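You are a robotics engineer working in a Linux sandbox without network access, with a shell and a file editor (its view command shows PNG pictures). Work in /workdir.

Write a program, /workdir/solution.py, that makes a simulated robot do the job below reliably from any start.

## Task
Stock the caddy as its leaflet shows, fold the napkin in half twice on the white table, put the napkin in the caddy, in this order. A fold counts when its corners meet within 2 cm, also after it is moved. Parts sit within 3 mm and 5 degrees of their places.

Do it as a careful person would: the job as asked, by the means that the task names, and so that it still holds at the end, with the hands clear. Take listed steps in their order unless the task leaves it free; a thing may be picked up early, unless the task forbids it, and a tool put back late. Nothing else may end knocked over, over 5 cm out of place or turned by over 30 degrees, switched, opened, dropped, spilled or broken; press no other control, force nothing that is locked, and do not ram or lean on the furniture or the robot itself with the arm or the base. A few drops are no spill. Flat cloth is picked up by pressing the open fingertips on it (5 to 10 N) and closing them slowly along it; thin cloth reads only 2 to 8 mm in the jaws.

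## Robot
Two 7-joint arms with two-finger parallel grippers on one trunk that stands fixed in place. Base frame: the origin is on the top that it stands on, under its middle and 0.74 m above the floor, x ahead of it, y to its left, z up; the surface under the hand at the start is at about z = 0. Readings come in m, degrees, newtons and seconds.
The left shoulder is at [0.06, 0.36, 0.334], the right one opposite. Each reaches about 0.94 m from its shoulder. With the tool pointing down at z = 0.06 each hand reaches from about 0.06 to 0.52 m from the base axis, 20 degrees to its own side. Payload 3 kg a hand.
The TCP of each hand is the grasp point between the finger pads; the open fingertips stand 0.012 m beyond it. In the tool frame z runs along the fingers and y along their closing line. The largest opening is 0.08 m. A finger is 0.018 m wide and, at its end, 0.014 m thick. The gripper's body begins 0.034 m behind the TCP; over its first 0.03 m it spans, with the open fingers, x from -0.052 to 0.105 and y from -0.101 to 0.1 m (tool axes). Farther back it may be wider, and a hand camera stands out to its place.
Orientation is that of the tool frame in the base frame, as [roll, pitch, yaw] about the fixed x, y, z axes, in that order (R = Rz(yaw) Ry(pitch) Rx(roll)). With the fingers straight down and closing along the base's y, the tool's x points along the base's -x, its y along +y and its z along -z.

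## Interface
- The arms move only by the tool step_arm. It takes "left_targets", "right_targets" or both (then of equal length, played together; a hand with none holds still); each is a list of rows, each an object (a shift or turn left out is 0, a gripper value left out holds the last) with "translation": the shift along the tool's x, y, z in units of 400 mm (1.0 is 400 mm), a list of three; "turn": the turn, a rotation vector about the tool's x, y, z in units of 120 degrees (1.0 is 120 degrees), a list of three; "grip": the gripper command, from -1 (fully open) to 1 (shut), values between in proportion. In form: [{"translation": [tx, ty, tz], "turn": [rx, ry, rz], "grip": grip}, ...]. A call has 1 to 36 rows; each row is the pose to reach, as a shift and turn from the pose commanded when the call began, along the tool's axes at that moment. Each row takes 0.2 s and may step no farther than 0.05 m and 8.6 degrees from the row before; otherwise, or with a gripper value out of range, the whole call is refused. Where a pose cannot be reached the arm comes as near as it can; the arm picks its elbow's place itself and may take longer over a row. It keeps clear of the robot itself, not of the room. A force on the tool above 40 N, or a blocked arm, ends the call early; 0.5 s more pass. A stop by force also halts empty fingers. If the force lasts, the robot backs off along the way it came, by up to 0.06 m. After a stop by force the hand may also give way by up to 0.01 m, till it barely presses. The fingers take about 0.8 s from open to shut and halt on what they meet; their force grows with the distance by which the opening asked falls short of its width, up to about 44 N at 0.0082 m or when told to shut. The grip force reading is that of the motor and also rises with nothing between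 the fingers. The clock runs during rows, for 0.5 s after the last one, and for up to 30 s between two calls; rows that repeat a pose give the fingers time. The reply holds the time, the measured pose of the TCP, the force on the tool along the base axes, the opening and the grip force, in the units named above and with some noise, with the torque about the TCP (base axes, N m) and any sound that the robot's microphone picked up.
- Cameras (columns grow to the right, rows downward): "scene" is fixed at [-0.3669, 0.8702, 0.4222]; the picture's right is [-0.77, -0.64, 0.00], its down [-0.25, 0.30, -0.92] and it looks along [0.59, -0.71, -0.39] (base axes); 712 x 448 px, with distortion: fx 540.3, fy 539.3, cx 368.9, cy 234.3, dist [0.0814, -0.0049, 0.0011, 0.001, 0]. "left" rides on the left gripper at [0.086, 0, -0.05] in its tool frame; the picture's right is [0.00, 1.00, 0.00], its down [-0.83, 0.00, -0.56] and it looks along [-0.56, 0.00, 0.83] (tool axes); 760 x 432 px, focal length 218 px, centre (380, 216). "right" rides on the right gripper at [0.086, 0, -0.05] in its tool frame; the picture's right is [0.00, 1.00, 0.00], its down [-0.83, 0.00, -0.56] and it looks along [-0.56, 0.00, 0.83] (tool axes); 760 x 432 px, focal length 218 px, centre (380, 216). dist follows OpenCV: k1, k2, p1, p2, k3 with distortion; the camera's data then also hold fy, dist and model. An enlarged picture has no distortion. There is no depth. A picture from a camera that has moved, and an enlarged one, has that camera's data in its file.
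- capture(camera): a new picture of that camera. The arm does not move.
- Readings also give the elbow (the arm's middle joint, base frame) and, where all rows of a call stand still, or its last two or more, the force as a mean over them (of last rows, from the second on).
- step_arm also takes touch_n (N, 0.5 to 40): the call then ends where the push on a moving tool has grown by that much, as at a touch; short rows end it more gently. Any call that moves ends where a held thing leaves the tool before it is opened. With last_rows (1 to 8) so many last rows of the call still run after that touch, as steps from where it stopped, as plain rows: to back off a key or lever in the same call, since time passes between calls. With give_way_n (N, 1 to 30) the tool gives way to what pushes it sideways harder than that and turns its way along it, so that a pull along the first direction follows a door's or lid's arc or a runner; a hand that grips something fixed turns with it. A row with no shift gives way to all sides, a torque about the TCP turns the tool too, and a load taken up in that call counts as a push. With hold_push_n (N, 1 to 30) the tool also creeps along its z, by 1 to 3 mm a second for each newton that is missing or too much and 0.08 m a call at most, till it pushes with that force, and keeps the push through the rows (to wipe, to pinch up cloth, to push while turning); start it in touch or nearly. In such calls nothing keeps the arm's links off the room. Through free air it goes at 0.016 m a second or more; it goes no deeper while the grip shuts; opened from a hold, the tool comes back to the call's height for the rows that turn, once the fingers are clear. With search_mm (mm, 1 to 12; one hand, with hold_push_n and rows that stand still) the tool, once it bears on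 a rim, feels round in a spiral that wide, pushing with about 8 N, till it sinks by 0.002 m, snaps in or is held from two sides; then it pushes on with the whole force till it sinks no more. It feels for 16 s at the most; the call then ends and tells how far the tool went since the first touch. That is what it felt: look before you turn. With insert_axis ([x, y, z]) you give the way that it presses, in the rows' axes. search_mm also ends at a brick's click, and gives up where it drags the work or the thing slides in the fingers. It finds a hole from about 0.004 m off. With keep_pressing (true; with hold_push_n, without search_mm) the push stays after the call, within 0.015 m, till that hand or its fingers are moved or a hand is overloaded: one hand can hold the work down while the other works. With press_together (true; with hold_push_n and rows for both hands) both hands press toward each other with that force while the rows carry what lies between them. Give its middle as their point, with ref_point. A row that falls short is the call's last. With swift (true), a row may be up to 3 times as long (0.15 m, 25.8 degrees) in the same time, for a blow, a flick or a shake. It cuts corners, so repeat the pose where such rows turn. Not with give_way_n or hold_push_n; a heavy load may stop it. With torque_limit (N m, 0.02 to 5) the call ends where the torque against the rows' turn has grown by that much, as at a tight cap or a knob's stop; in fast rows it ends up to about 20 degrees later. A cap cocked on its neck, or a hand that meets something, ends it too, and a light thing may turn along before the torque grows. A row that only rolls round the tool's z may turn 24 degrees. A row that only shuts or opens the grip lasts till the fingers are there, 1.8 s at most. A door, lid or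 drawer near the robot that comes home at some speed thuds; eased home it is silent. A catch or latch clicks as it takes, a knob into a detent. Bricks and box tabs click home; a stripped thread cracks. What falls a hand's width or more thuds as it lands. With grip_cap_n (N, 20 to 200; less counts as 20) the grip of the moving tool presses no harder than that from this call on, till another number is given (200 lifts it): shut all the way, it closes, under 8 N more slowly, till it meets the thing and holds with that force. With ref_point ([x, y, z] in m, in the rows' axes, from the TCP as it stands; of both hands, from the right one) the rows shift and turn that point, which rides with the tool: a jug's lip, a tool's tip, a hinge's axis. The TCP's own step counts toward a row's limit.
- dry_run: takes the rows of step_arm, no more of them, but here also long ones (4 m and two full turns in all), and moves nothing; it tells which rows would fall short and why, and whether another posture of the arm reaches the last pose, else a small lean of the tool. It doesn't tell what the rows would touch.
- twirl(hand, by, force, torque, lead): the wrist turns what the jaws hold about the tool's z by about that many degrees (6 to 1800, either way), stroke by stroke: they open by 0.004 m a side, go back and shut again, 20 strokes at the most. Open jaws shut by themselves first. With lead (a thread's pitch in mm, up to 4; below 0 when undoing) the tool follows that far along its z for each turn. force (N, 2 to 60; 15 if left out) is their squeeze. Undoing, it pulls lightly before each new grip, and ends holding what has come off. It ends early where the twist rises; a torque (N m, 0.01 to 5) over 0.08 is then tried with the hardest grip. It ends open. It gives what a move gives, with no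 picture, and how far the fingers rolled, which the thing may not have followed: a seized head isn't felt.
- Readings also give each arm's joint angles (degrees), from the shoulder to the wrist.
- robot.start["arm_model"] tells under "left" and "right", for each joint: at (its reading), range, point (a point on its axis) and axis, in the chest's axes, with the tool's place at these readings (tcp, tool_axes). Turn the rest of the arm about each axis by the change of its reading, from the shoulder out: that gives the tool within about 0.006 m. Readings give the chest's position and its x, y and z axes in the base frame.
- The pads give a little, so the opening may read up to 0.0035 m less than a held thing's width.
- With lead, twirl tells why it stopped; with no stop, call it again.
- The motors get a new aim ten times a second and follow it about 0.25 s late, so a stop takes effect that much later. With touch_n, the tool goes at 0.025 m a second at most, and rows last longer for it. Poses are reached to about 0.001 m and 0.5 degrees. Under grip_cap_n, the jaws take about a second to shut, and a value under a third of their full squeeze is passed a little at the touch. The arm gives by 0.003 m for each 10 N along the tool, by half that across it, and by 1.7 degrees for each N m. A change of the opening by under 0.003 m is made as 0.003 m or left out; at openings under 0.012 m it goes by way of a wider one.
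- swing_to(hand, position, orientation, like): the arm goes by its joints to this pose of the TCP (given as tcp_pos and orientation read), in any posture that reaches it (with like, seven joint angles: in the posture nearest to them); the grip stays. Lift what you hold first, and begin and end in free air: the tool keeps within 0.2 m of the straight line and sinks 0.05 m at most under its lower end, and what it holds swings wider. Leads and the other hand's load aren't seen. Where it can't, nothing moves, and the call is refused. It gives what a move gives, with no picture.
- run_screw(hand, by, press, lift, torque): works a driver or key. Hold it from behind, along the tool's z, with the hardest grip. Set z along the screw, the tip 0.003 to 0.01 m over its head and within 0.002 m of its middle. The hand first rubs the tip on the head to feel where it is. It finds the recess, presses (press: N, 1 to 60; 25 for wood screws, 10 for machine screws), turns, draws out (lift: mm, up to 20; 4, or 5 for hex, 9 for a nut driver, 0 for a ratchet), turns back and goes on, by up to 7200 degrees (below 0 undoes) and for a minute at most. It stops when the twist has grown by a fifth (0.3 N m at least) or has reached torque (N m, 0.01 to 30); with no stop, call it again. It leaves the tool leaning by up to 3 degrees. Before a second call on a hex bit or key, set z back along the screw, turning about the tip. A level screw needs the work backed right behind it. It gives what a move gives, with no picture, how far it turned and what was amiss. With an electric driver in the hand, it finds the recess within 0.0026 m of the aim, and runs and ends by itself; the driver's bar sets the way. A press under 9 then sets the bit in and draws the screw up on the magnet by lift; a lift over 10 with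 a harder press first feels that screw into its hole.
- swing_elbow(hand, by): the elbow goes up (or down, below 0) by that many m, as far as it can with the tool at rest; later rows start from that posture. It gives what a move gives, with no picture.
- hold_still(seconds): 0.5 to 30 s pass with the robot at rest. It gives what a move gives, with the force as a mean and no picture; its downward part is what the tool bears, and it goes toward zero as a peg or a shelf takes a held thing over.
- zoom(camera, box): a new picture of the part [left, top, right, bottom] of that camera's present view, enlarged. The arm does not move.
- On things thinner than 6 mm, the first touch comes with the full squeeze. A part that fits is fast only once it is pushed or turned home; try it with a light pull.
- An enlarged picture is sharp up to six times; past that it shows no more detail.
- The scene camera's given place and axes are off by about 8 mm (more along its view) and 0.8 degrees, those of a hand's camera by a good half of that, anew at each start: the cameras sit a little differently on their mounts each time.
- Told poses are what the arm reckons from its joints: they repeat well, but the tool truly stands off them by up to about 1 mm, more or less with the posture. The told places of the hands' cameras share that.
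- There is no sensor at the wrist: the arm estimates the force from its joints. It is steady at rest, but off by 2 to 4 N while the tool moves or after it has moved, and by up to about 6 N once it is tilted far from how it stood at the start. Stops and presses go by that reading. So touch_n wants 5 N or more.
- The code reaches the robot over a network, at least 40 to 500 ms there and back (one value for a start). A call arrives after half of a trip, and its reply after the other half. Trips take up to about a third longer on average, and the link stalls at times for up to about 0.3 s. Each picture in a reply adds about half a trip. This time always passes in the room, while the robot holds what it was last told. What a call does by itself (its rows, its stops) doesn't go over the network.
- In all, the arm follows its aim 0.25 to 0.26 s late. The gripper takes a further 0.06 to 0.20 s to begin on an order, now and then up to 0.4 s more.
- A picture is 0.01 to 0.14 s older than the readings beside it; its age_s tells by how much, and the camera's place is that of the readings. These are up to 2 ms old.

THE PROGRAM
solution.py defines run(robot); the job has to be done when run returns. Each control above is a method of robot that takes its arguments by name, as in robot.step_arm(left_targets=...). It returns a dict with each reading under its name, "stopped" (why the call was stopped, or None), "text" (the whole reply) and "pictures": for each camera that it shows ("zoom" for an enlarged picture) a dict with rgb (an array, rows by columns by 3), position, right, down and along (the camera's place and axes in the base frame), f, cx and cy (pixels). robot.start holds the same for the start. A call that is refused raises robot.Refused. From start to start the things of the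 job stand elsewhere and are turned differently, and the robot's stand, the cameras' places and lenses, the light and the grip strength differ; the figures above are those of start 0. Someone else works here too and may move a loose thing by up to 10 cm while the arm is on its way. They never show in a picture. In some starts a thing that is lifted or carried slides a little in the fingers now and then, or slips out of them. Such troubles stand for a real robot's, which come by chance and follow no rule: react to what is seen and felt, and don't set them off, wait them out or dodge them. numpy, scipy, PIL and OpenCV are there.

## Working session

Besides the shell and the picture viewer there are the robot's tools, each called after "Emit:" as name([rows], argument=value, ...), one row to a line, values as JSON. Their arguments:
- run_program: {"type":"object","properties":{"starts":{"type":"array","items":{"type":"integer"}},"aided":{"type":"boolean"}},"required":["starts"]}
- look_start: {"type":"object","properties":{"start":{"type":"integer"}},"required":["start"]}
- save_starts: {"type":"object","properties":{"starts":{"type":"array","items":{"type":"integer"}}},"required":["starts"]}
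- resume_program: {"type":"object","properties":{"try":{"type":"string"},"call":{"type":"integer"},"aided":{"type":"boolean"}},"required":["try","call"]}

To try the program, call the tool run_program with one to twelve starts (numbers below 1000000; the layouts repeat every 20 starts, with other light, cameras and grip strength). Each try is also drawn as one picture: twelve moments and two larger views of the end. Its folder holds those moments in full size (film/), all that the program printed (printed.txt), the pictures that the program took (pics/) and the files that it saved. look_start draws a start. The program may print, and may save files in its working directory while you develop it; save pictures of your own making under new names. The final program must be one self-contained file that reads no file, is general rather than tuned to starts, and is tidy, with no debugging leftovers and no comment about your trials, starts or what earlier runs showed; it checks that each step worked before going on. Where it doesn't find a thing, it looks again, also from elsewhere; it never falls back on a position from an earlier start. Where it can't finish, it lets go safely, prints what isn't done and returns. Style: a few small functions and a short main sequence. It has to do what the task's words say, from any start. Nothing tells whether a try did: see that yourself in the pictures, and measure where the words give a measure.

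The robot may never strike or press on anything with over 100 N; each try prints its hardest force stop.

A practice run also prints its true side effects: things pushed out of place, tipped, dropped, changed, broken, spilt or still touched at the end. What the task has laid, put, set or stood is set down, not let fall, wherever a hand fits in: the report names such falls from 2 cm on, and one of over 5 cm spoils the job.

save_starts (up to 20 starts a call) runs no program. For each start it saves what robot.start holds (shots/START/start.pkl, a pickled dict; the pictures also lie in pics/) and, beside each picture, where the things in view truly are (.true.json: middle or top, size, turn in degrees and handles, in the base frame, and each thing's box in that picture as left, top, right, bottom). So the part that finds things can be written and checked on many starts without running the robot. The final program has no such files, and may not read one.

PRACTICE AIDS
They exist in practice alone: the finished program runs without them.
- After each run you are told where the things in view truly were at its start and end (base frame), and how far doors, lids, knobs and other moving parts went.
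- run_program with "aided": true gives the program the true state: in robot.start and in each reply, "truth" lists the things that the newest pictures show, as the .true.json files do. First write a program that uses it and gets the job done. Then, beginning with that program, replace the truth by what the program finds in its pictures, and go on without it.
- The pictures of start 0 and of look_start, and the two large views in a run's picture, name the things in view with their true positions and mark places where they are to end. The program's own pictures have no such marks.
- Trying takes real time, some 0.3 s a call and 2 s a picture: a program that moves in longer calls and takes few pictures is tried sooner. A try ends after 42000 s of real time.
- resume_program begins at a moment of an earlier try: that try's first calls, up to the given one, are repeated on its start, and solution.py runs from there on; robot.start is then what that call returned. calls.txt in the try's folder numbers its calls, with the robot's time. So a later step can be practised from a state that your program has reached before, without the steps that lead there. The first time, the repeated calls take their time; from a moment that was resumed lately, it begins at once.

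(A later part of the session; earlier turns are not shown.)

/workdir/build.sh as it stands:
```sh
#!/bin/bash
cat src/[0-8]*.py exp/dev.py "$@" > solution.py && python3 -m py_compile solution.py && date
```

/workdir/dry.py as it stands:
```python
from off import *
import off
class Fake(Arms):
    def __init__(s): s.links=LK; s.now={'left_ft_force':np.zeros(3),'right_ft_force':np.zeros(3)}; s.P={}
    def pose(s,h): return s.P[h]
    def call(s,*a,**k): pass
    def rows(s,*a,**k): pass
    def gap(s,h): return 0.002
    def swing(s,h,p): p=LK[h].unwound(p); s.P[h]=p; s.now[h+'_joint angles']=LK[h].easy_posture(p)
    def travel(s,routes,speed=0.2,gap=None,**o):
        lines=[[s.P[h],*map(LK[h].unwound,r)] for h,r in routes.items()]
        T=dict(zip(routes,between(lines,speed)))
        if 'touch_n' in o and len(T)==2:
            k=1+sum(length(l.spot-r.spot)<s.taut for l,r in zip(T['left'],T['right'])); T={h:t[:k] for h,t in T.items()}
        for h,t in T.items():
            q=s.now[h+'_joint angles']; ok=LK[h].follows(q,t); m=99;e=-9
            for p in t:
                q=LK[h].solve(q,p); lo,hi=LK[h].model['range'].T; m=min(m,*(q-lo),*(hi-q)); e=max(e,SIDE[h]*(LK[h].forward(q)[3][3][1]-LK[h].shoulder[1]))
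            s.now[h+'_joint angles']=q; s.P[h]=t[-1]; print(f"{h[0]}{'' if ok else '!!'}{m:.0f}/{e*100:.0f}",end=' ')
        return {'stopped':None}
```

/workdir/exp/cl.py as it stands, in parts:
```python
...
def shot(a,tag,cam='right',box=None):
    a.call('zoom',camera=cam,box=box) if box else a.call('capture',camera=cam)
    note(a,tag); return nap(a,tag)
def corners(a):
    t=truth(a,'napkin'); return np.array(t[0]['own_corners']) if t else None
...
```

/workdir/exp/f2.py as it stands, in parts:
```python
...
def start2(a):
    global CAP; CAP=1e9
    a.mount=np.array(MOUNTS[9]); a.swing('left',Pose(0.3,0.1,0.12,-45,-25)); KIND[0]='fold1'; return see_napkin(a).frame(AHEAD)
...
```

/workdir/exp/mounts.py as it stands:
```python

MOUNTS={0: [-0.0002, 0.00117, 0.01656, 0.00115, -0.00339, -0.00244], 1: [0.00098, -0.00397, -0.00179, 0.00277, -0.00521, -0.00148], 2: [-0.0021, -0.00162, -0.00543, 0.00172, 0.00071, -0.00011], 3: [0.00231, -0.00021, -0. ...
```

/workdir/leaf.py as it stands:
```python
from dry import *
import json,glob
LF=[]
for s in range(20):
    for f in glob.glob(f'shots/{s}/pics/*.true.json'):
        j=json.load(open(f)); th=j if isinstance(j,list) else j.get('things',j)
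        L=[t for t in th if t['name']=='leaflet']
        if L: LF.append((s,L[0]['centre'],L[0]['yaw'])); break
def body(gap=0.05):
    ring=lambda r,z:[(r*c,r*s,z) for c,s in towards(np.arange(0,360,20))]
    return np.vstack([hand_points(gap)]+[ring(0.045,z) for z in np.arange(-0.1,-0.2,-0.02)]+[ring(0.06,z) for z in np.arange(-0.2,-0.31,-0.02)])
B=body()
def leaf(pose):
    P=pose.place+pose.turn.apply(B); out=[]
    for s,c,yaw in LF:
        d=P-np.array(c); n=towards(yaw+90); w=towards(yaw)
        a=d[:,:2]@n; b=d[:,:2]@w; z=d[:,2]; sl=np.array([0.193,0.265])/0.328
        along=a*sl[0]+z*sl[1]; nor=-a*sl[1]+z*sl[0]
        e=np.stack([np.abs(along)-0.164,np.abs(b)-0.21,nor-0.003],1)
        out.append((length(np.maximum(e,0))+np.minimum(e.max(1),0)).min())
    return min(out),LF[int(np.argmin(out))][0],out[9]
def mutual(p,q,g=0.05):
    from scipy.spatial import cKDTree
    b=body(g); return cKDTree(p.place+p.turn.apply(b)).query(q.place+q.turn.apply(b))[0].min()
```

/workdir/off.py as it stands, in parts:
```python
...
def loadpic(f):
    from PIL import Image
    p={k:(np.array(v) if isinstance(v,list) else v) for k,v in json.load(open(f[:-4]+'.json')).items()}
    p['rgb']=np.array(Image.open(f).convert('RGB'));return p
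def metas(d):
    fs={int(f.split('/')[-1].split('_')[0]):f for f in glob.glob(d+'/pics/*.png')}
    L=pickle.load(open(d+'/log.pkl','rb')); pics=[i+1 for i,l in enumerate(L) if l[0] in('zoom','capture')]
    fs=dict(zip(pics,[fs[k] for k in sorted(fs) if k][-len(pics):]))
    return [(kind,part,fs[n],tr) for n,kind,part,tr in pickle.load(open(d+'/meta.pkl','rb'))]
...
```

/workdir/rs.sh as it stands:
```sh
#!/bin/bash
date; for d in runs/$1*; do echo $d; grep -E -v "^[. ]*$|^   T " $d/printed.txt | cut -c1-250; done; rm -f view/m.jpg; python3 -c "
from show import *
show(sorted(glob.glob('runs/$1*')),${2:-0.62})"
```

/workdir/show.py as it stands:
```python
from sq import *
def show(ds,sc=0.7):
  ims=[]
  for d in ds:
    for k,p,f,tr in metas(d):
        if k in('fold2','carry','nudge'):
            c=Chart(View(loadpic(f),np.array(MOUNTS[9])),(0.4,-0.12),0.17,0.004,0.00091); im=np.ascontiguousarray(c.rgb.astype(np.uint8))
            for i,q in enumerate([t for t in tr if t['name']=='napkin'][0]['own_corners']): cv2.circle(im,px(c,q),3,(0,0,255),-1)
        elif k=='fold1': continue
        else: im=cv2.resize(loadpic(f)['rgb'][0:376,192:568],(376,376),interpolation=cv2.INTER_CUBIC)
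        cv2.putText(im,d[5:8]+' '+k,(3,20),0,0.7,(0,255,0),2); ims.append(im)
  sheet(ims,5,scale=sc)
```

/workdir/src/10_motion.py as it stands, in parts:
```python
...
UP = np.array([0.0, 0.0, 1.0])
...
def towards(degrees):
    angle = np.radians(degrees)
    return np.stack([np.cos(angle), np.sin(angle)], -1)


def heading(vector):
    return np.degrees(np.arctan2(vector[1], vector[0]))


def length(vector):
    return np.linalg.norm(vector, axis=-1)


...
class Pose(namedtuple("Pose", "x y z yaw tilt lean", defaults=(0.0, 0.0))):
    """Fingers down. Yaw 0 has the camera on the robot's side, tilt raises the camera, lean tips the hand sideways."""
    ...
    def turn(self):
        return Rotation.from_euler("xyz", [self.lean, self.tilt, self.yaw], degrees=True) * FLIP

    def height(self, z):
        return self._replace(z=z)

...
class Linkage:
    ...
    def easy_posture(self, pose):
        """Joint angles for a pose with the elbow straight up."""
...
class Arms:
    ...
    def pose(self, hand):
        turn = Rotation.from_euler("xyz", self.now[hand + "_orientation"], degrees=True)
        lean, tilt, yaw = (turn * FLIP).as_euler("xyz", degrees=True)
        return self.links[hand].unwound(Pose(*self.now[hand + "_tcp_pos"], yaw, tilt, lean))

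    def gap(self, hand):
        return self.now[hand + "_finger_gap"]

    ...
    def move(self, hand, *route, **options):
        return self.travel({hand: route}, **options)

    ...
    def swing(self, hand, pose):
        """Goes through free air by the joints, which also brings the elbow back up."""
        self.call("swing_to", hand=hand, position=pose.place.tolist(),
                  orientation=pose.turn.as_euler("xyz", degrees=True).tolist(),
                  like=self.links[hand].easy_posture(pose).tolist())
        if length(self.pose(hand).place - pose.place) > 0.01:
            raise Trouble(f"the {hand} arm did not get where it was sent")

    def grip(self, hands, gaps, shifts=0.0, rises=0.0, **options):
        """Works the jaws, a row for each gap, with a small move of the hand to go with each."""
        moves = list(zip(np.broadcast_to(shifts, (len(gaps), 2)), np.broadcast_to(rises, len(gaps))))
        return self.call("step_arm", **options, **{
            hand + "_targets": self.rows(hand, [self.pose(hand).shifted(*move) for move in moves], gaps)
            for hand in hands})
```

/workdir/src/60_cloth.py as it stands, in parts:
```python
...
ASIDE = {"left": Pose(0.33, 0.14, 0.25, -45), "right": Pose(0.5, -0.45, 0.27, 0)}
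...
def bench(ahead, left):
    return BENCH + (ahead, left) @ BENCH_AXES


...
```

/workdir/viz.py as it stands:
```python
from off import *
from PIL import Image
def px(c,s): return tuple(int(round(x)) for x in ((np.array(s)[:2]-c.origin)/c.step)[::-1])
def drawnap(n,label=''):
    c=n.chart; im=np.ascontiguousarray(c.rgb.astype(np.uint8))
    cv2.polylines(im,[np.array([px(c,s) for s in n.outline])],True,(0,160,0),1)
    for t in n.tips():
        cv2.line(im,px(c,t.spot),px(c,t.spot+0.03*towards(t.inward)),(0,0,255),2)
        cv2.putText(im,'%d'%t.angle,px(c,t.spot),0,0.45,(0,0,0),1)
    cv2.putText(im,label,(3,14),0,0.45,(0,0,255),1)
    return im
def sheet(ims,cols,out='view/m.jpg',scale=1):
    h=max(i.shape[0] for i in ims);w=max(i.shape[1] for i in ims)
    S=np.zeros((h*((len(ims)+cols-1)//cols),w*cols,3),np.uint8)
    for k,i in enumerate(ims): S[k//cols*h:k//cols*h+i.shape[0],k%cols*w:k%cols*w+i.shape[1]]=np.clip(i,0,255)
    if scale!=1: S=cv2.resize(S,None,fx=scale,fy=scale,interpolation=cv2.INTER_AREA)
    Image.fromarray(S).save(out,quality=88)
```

View /workdir/view/m.jpg

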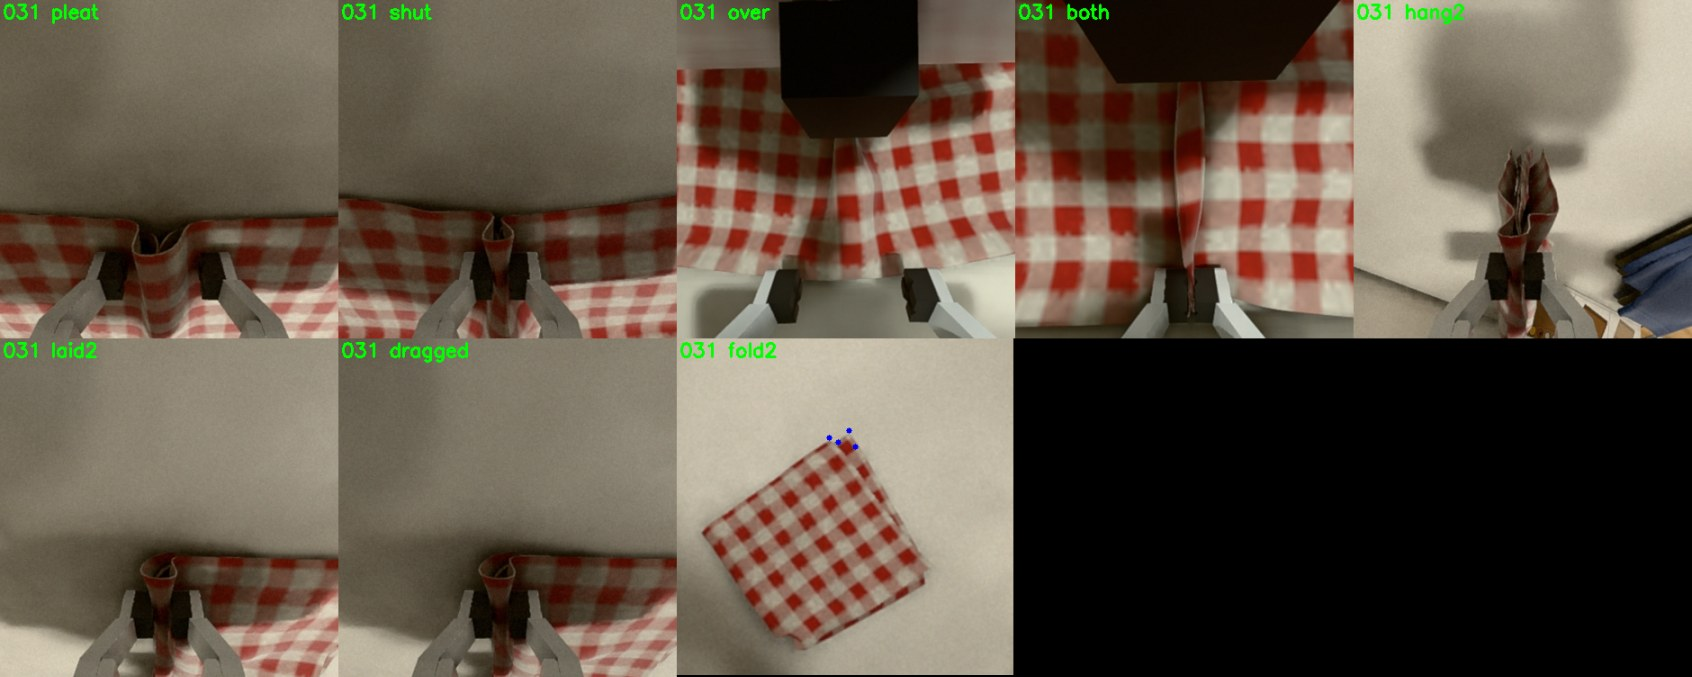

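```bash
cd /workdir
rm -f view/m.jpg; python3 - <<'EOF'
from show import *
ims=[]
for d,box in (('runs/029_start9',(320,110,440,230)),('runs/031_start9',(320,200,440,320))):
    for k,p,f,tr in metas(d):
        if k in('s','pleat','shut'):
            im=loadpic(f)['rgb'][box[1]:box[3],box[0]:box[2]].astype(float)
            ims.append(cv2.resize(np.clip(255*(im/140)**0.7,0,255).astype(np.uint8),(376,376),interpolation=cv2.INTER_CUBIC))
sheet(ims,3,scale=1.0)
import pickle
L=pickle.load(open('runs/031_start9/log.pkl','rb'))
for n,kw,r in L[5:10]: print(n,r['right_joint angles'],r['right_tcp_pos'],r['right_ft_force'],r['right_elbow'])
print(LK['right'].model['range'])
EOF
```

```text
step_arm [30.5, 15.3, 0.8, 154.9, -1.2, 10.0, -7.8] [0.3983, -0.1525, 0.0453] [-1.8, 0.5, 1.5] [0.2, -0.2759, 0.617]
step_arm [30.5, 20.8, 0.7, 153.8, -1.3, 5.1, -7.7] [0.3981, -0.1519, 0.0192] [-1.2, 0.4, 1.6] [0.2228, -0.263, 0.6001]
step_arm [30.9, 21.8, 0.4, 153.3, -1.5, 4.7, -7.5] [0.3982, -0.1513, 0.0143] [-1.8, 0.6, 6.9] [0.2259, -0.2601, 0.5969]
capture [30.9, 21.8, 0.4, 153.3, -1.5, 4.7, -7.5] [0.3982, -0.1513, 0.0143] [-1.8, 0.6, 6.9] [0.2259, -0.2601, 0.5969]
step_arm [31.0, 20.5, 0.4, 153.7, -1.6, 5.5, -7.4] [0.3984, -0.1511, 0.0209] [-1.8, 0.5, 1.1] [0.221, -0.2631, 0.601]
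[[-164.  164.]
 [ -99.   99.]
 [-164.  164.]
 [   6.  174.]
 [-164.  164.]
 [ -33.  179.]
 [-209.  119.]]
```

View /workdir/view/m.jpg

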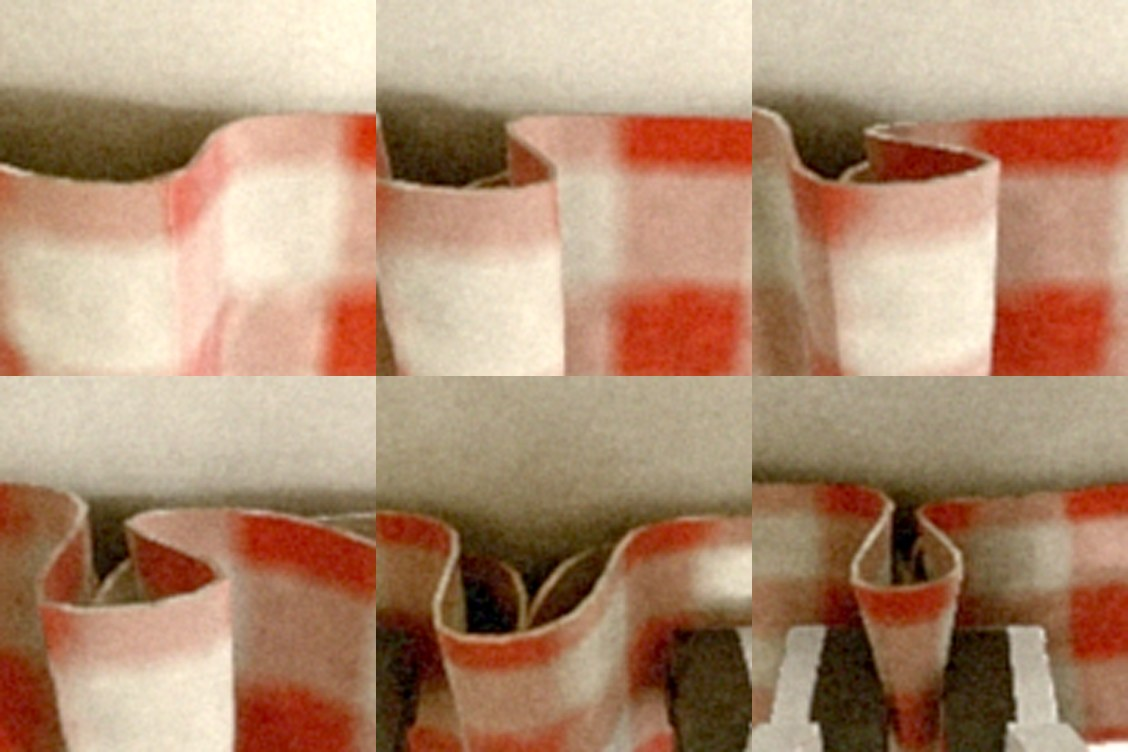

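```bash
cd /workdir
cat > exp/v.py <<'EOF'
def main(a):
    q=start2(a); a.swing('right',ASIDE['right']); c0=corners(a)
    bearing = heading(q[2:].sum(0) - q[:2].sum(0)) - 90; way=towards(bearing); u=towards(bearing+90)
    def rep(tag,r):
        c=shot(a,tag,'left'); print('  S',tag,a.gap('left'),a.pose('left').z,a.now['left_ft_force'][2],np.round(1000*(c-c0)[:,:2]@u),np.round(1000*(c-c0)[:,:2]@way),(r['stopped'] or '')[:80]); return c
    c=c0; first=True
    for w,push in ((0.05,22),(0.05,12),(0.06,22),(0.06,12)):
        L=Pose(*(c[:,:2].mean(0)+0.02*way),0.022,bearing,33); dn=L.turn.inv().apply(-UP).tolist()
        if first: a.swing('left',L.height(0.13)); first=False
        a.move('left',L.height(0.05),gap=w); a.move('left',L)
        r=a.grip(['left'],[w]*6+list(np.linspace(w,w-0.038,12)[1:]),hold_push_n=push,insert_axis=dn); rep(f'p{w}/{push}',r)
        g1=a.gap('left'); r=a.grip(['left'],[g1]*3+[g1/2,0],rises=0.0015+0.0003*push); rep('shut',r)
        r=a.grip(['left'],[0.015]*6+list(np.linspace(0.015,0.08,9)[1:]),hold_push_n=6,insert_axis=dn)
        a.move('left',a.pose('left').height(0.05)); c=rep('flat',r)
EOF
./build.sh exp/mounts.py exp/cl.py exp/f2.py exp/v.py
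```

```text
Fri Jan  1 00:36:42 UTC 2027
```

Emit:
resume_program(try="021_start9", call=53, aided=true)

```text
start 9: the program ran to its end; ended at 200 s after 41 calls; force stops 0; side effects: none; picture: runs/032_start9/film.png
truly, at the start (base frame, m): white salt shaker middle [0.402, -0.447, 0.04], turned 90.0 degrees; black pepper shaker middle [0.402, -0.52, 0.04], turned 90.0 degrees; hot sauce bottle middle [0.402, -0.593, 0.064], turned -90.0 degrees; honey pot middle [0.328, -0.56, 0.031], turned 90.0 degrees; honey pot lid middle [0.328, -0.48, 0.021], turned 90.0 degrees; steel shaker cap middle [0.254, -0.447, 0.014], turned 90.0 degrees; steel shaker cap middle [0.254, -0.52, 0.014], turned 90.0 degrees; napkin middle [0.411, -0.239, 0.024], its own corners [[0.364, -0.354, 0.004], [0.411, -0.261, 0.001], [0.502, -0.132, 0.001], [0.342, -0.228, 0.006]], 22% lying open; white table top [0.365, -0.085, 0.0], turned -90.0 degrees; caddy top [0.328, -0.52, 0.006], turned -90.0 degrees; wooden table caddy middle [0.357, -0.52, 0.011], turned -90.0 degrees; leaflet middle [0.626, 0.28, 0.133], turned -89.0 degrees
truly, at the end (base frame, m): white salt shaker middle [0.402, -0.447, 0.04], turned 90.0 degrees; black pepper shaker middle [0.402, -0.52, 0.04], turned 90.0 degrees; hot sauce bottle middle [0.402, -0.593, 0.064], turned -90.0 degrees; honey pot middle [0.328, -0.56, 0.031], turned 90.0 degrees; honey pot lid middle [0.328, -0.48, 0.021], turned 90.0 degrees; steel shaker cap middle [0.254, -0.447, 0.014], turned 90.0 degrees; steel shaker cap middle [0.254, -0.52, 0.014], turned 90.0 degrees; black sauce cap middle [0.254, -0.593, 0.015], turned 90.0 degrees; napkin middle [0.427, -0.115, 0.003], its own corners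 [[0.462, -0.295, 0.001], [0.471, -0.282, 0.001], [0.263, -0.03, 0.001], [0.277, -0.063, 0.001]], 49% lying open; white table top [0.365, -0.085, 0.0], turned -90.0 degrees; caddy top [0.328, -0.52, 0.006], turned -90.0 degrees; wooden table caddy middle [0.357, -0.52, 0.011], turned -90.0 degrees
```

```bash
cd /workdir && sed -i 's/sheet(ims,5,scale=sc)/sheet(ims,6 if len(ims)>10 else 5,scale=sc)/' show.py; ./rs.sh 032 0.75
```

```text
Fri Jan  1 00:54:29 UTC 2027
runs/032_start9
  S p0.05/22 0.0108 0.0178 1.5 [ 20.  14. -25. -26.] [-13.  -8. -15. -14.] stopped in row 17 (left hand): the held thing left the tool; the commanded pose 
  S shut 0.0018 0.0247 0.6 [ 24.  14. -22. -23.] [-15.  -8. -14. -13.] 
  S flat 0.0796 0.0465 1.0 [18. 10.  9. 11.] [-7. -2. -0.  1.] 
  S p0.05/12 0.0112 0.0173 12.8 [ 37.  27. -15. -15.] [-20. -15. -16. -13.] 
  S shut 0.0022 0.0182 3.4 [ 37.  29. -14. -14.] [-21. -15. -16. -13.] 
  S flat 0.0796 0.0476 0.1 [25. 17. 11. 15.] [-13.  -9.  -2.   1.] 
  S p0.06/22 0.0213 0.0173 22.2 [ 42.  34. -11.  -8.] [-22. -18. -15. -11.] 
  S shut 0.0042 0.0174 6.1 [ 47.  37. -22. -19.] [-27. -20. -25. -23.] 
  S flat 0.0801 0.0476 1.0 [21. 12. 13. 16.] [-11.  -4.  -2.  -1.] 
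  S p0.06/12 0.0218 0.0174 9.5 [ 40.  31. -10.  -8.] [-21. -15. -15. -12.] 
  S shut 0.0035 0.0186 1.7 [ 41.  32. -10. -39.] [-24. -16. -15. -12.] 
  S flat 0.0801 0.0477 0.0 [ 26.  18.  15. -10.] [-16.  -9.  -2. -10.] 
real 993.087025642395 00:53:50
```

View /workdir/view/m.jpg

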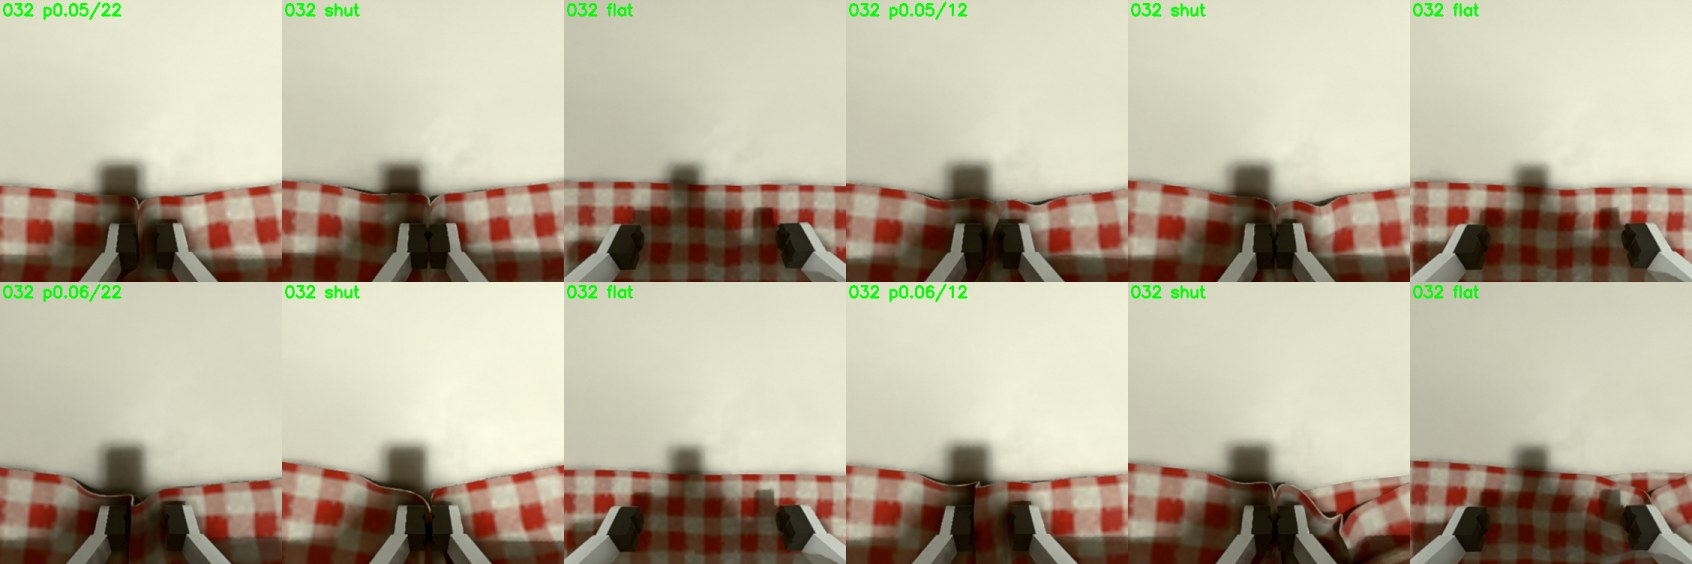

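```bash
cd /workdir
cat > exp/v.py <<'EOF'
def main(a):
    q=start2(a); a.swing('right',ASIDE['right']); c0=corners(a)
    bearing = heading(q[2:].sum(0) - q[:2].sum(0)) - 90; way=towards(bearing); u=towards(bearing+90)
    def rep(tag,r):
        c=shot(a,tag,'left'); print('  S',tag,a.gap('left'),a.pose('left').z,a.now['left_ft_force'][2],np.round(1000*(c-c0)[:,:2]@u),np.round(1000*length(c-a.pose('left').place)),np.round(1000*c[:,2]),(r['stopped'] or '')[:80]); return c
    w,push=0.049,14
    L=Pose(*(c0[:,:2].mean(0)+0.02*way),0.022,bearing,33); dn=L.turn.inv().apply(-UP).tolist()
    a.swing('left',L.height(0.13))
    a.move('left',L.height(0.05),gap=w); a.move('left',L)
    r=a.grip(['left'],[w]*6+list(np.linspace(w,w-0.036,11)[1:]),hold_push_n=push,insert_axis=dn)
    g1=a.gap('left'); r=a.grip(['left'],[g1]*2+[g1/2,0],rises=0.0015+0.0003*push); rep('shut',r)
    rep('up',a.move('left',L.height(0.08),speed=0.1))
    rep('up',a.move('left',L.height(0.2),speed=0.1))
EOF
./build.sh exp/mounts.py exp/cl.py exp/f2.py exp/v.py
```

```text
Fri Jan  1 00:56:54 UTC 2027
```

Emit:
resume_program(try="021_start9", call=53, aided=true)

```text
start 9: the program ran to its end; ended at 139 s after 14 calls; force stops 0; side effects: tc napkin is still touched; picture: runs/033_start9/film.png
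truly, at the start (base frame, m): white salt shaker middle [0.402, -0.447, 0.04], turned 90.0 degrees; black pepper shaker middle [0.402, -0.52, 0.04], turned 90.0 degrees; hot sauce bottle middle [0.402, -0.593, 0.064], turned -90.0 degrees; honey pot middle [0.328, -0.56, 0.031], turned 90.0 degrees; honey pot lid middle [0.328, -0.48, 0.021], turned 90.0 degrees; steel shaker cap middle [0.254, -0.447, 0.014], turned 90.0 degrees; steel shaker cap middle [0.254, -0.52, 0.014], turned 90.0 degrees; napkin middle [0.411, -0.239, 0.024], its own corners [[0.364, -0.354, 0.004], [0.411, -0.261, 0.001], [0.502, -0.132, 0.001], [0.342, -0.228, 0.006]], 22% lying open; white table top [0.365, -0.085, 0.0], turned -90.0 degrees; caddy top [0.328, -0.52, 0.006], turned -90.0 degrees; wooden table caddy middle [0.357, -0.52, 0.011], turned -90.0 degrees; leaflet middle [0.626, 0.28, 0.133], turned -89.0 degrees
truly, at the end (base frame, m): white salt shaker middle [0.402, -0.447, 0.04], turned 90.0 degrees; black pepper shaker middle [0.402, -0.52, 0.04], turned 90.0 degrees; hot sauce bottle middle [0.402, -0.593, 0.064], turned -90.0 degrees; honey pot middle [0.328, -0.56, 0.031], turned 90.0 degrees; honey pot lid middle [0.328, -0.48, 0.021], turned 90.0 degrees; steel shaker cap middle [0.254, -0.447, 0.014], turned 90.0 degrees; steel shaker cap middle [0.254, -0.52, 0.014], turned 90.0 degrees; black sauce cap middle [0.254, -0.593, 0.015], turned 90.0 degrees; napkin middle [0.414, -0.142, 0.097], its own corners [[0.366, -0.172, 0.043], [0.356, -0.173, 0.041], [0.324, -0.168, 0.049], [0.332, -0.141, 0.06]], 13% lying open; white table top [0.365, -0.085, 0.0], turned -90.0 degrees; caddy top [0.328, -0.52, 0.006], turned -90.0 degrees; wooden table caddy middle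 [0.357, -0.52, 0.011], turned -90.0 degrees
```

```bash
cd /workdir && ./rs.sh 033 0.75; cat sq.py | head -70
```

```text
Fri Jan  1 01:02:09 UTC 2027
runs/033_start9
  S shut 0.0022 0.0184 4.8 [ 24.  16. -25. -25.] [154. 147. 151. 141.] [1. 1. 1. 1.] 
  S up 0.0022 0.0796 0.6 [ 56.  44. -47. -51.] [154. 148. 155. 144.] [1. 1. 1. 1.] 
  S up 0.0022 0.1993 0.3 [ 180.  174. -130. -103.] [160. 164. 168. 155.] [43. 41. 48. 59.] 
real 238.64229440689087 01:01:36
from viz import *
def seq(d,kinds=None,sel=slice(None),reach=0.3,step=0.002,mid=(0.38,-0.135)):
    ims=[]
    for k,p,f,tr in [m for m in metas(d) if m[0]!='survey' and (kinds is None or m[0] in kinds)][sel]:
        v=View(loadpic(f),np.zeros(6)); c=Chart(v,mid,reach,0.002,step)
        im=np.ascontiguousarray(c.rgb.astype(np.uint8))
        for t in [t for t in tr or [] if t['name']=='napkin']:
            for i,q in enumerate(t['own_corners']):
                cv2.circle(im,px(c,q),3,(0,0,255),1); cv2.putText(im,str(i),px(c,q),0,0.45,(0,0,255),1)
        cv2.putText(im,d.split('_')[-1]+' '+f.split('/')[-1][:3]+' '+k,(3,12),0,0.4,(0,255,0),1); ims.append(im)
    return ims
def drawg(im,c,g,col):
    if g is None: return
    a,b=towards(g.yaw+90)*0.03,towards(g.yaw+180)*0.025
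    cv2.line(im,px(c,g.spot-a),px(c,g.spot+a),col,5); cv2.line(im,px(c,g.spot),px(c,g.spot+b),col,2)
def napof(d,i,s=None):
    k,p,f,tr=[m for m in metas(d) if m[0]!='survey'][i]
    return Napkin(Chart(View(loadpic(f),np.array(MOUNTS.get(int(d.split('start')[1]),[0]*6),float)),BENCH,0.3,0.002))
def pinches(d):
    L=pickle.load(open(d+'/log.pkl','rb')); out=[]
    for i,(n,kw,now) in enumerate(L):
        if n=='step_arm' and kw.get('hold_push_n')==8:
            b=L[i-1][2]
            for h in SIDE:
                if h+'_targets' in kw:
                    yaw=(Rotation.from_euler('xyz',b[h+'_orientation'],degrees=True)*FLIP).as_euler('xyz',degrees=True)[2]
                    out.append((i,h,Pose(*b[h+'_tcp_pos'],yaw),now[h+'_finger_gap']))
    return out
def story(d,kinds=('spread','fold1','fold2','carry'),reach=0.28,step=0.002,mid=(0.36,-0.135)):
    M=[m for m in pickle.load(open(d+'/meta.pkl','rb'))]; ms=[(a[0],)+b for a,b in zip(M,metas(d)) if b[0] in kinds]; P=pinches(d); ims=[]
    for j,(n,k,p,f,tr) in enumerate(ms):
        c=Chart(View(loadpic(f),np.array(MOUNTS.get(int(d.split('start')[1]),[0]*6),float)),mid,reach,0.002,step)
        im=np.ascontiguousarray(c.rgb.astype(np.uint8)); nx=ms[j+1][0] if j+1<len(ms) else 1e9
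        for i,h,g,gap in P:
            if n<=i<nx:
                a=towards(g.yaw+90)*0.03; cv2.line(im,px(c,g.spot-a),px(c,g.spot+a),(0,200,0) if gap>0.0011 else (0,0,0),3)
        for t in [t for t in tr or [] if t['name']=='napkin']:
            for i,q in enumerate(t['own_corners']):
                cv2.circle(im,px(c,q),3,(0,0,255),-1); cv2.putText(im,str(i),px(c,q),0,0.55,(0,0,255),2)
        cv2.putText(im,d.split('start')[-1]+' '+k,(3,16),0,0.6,(0,0,0),2); ims.append(im)
    return ims
```

View /workdir/view/m.jpg

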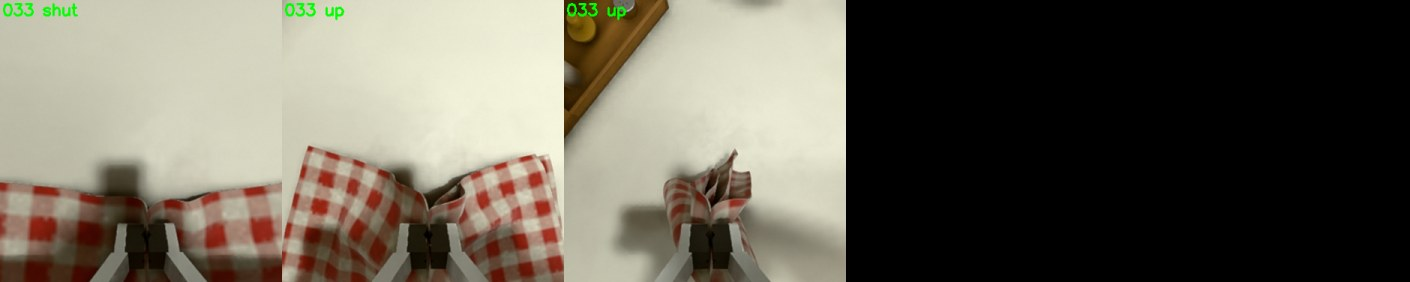

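```bash
cd /workdir
python3 - <<'EOF'
from leaf import *
np.set_printoptions(precision=3,suppress=True)
for v in (0.04,0.05,0.06,0.07):
    print(v,[ '%.3f'%leaf(Pose(*bench(v,u),z,40,33))[0] for u,z in ((0.08,0.17),(0.0,0.017),(-0.02,0.017),(-0.05,0.017),(-0.08,0.022),(-0.11,0.022),(-0.15,0.03))])
S=LK['right'].shoulder
for r in (0.28,0.31,0.34,0.37,0.40,0.42):
    print(r,[int(LK['right'].easy_posture(Pose(*(S+r*towards(30)),0.015,30,t))[3]) for t in (0,5,10,15,20,25,30)])
for u in (-0.08,-0.11,-0.15): print(LK['left'].easy_posture(Pose(*bench(0.05,u),0.022,40,33)).round())
EOF
```

```text
0.04 ['0.167', '0.063', '0.057', '0.050', '0.047', '0.042', '0.051']
0.05 ['0.159', '0.055', '0.050', '0.042', '0.039', '0.033', '0.042']
0.06 ['0.150', '0.046', '0.044', '0.033', '0.030', '0.025', '0.033']
0.07 ['0.142', '0.037', '0.037', '0.025', '0.022', '0.017', '0.024']
0.28 [172, 170, 167, 164, 161, 158, 154]
0.31 [167, 165, 162, 159, 156, 152, 149]
0.34 [162, 160, 157, 154, 150, 147, 143]
0.37 [157, 155, 152, 149, 145, 141, 138]
0.4 [152, 150, 146, 143, 140, 136, 132]
0.42 [149, 146, 143, 139, 136, 132, 128]
[43. 50.  3. 92. 42. 49. 54.]
[43. 54.  3. 84. 39. 52. 58.]
[43. 62.  3. 70. 36. 58. 62.]
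```

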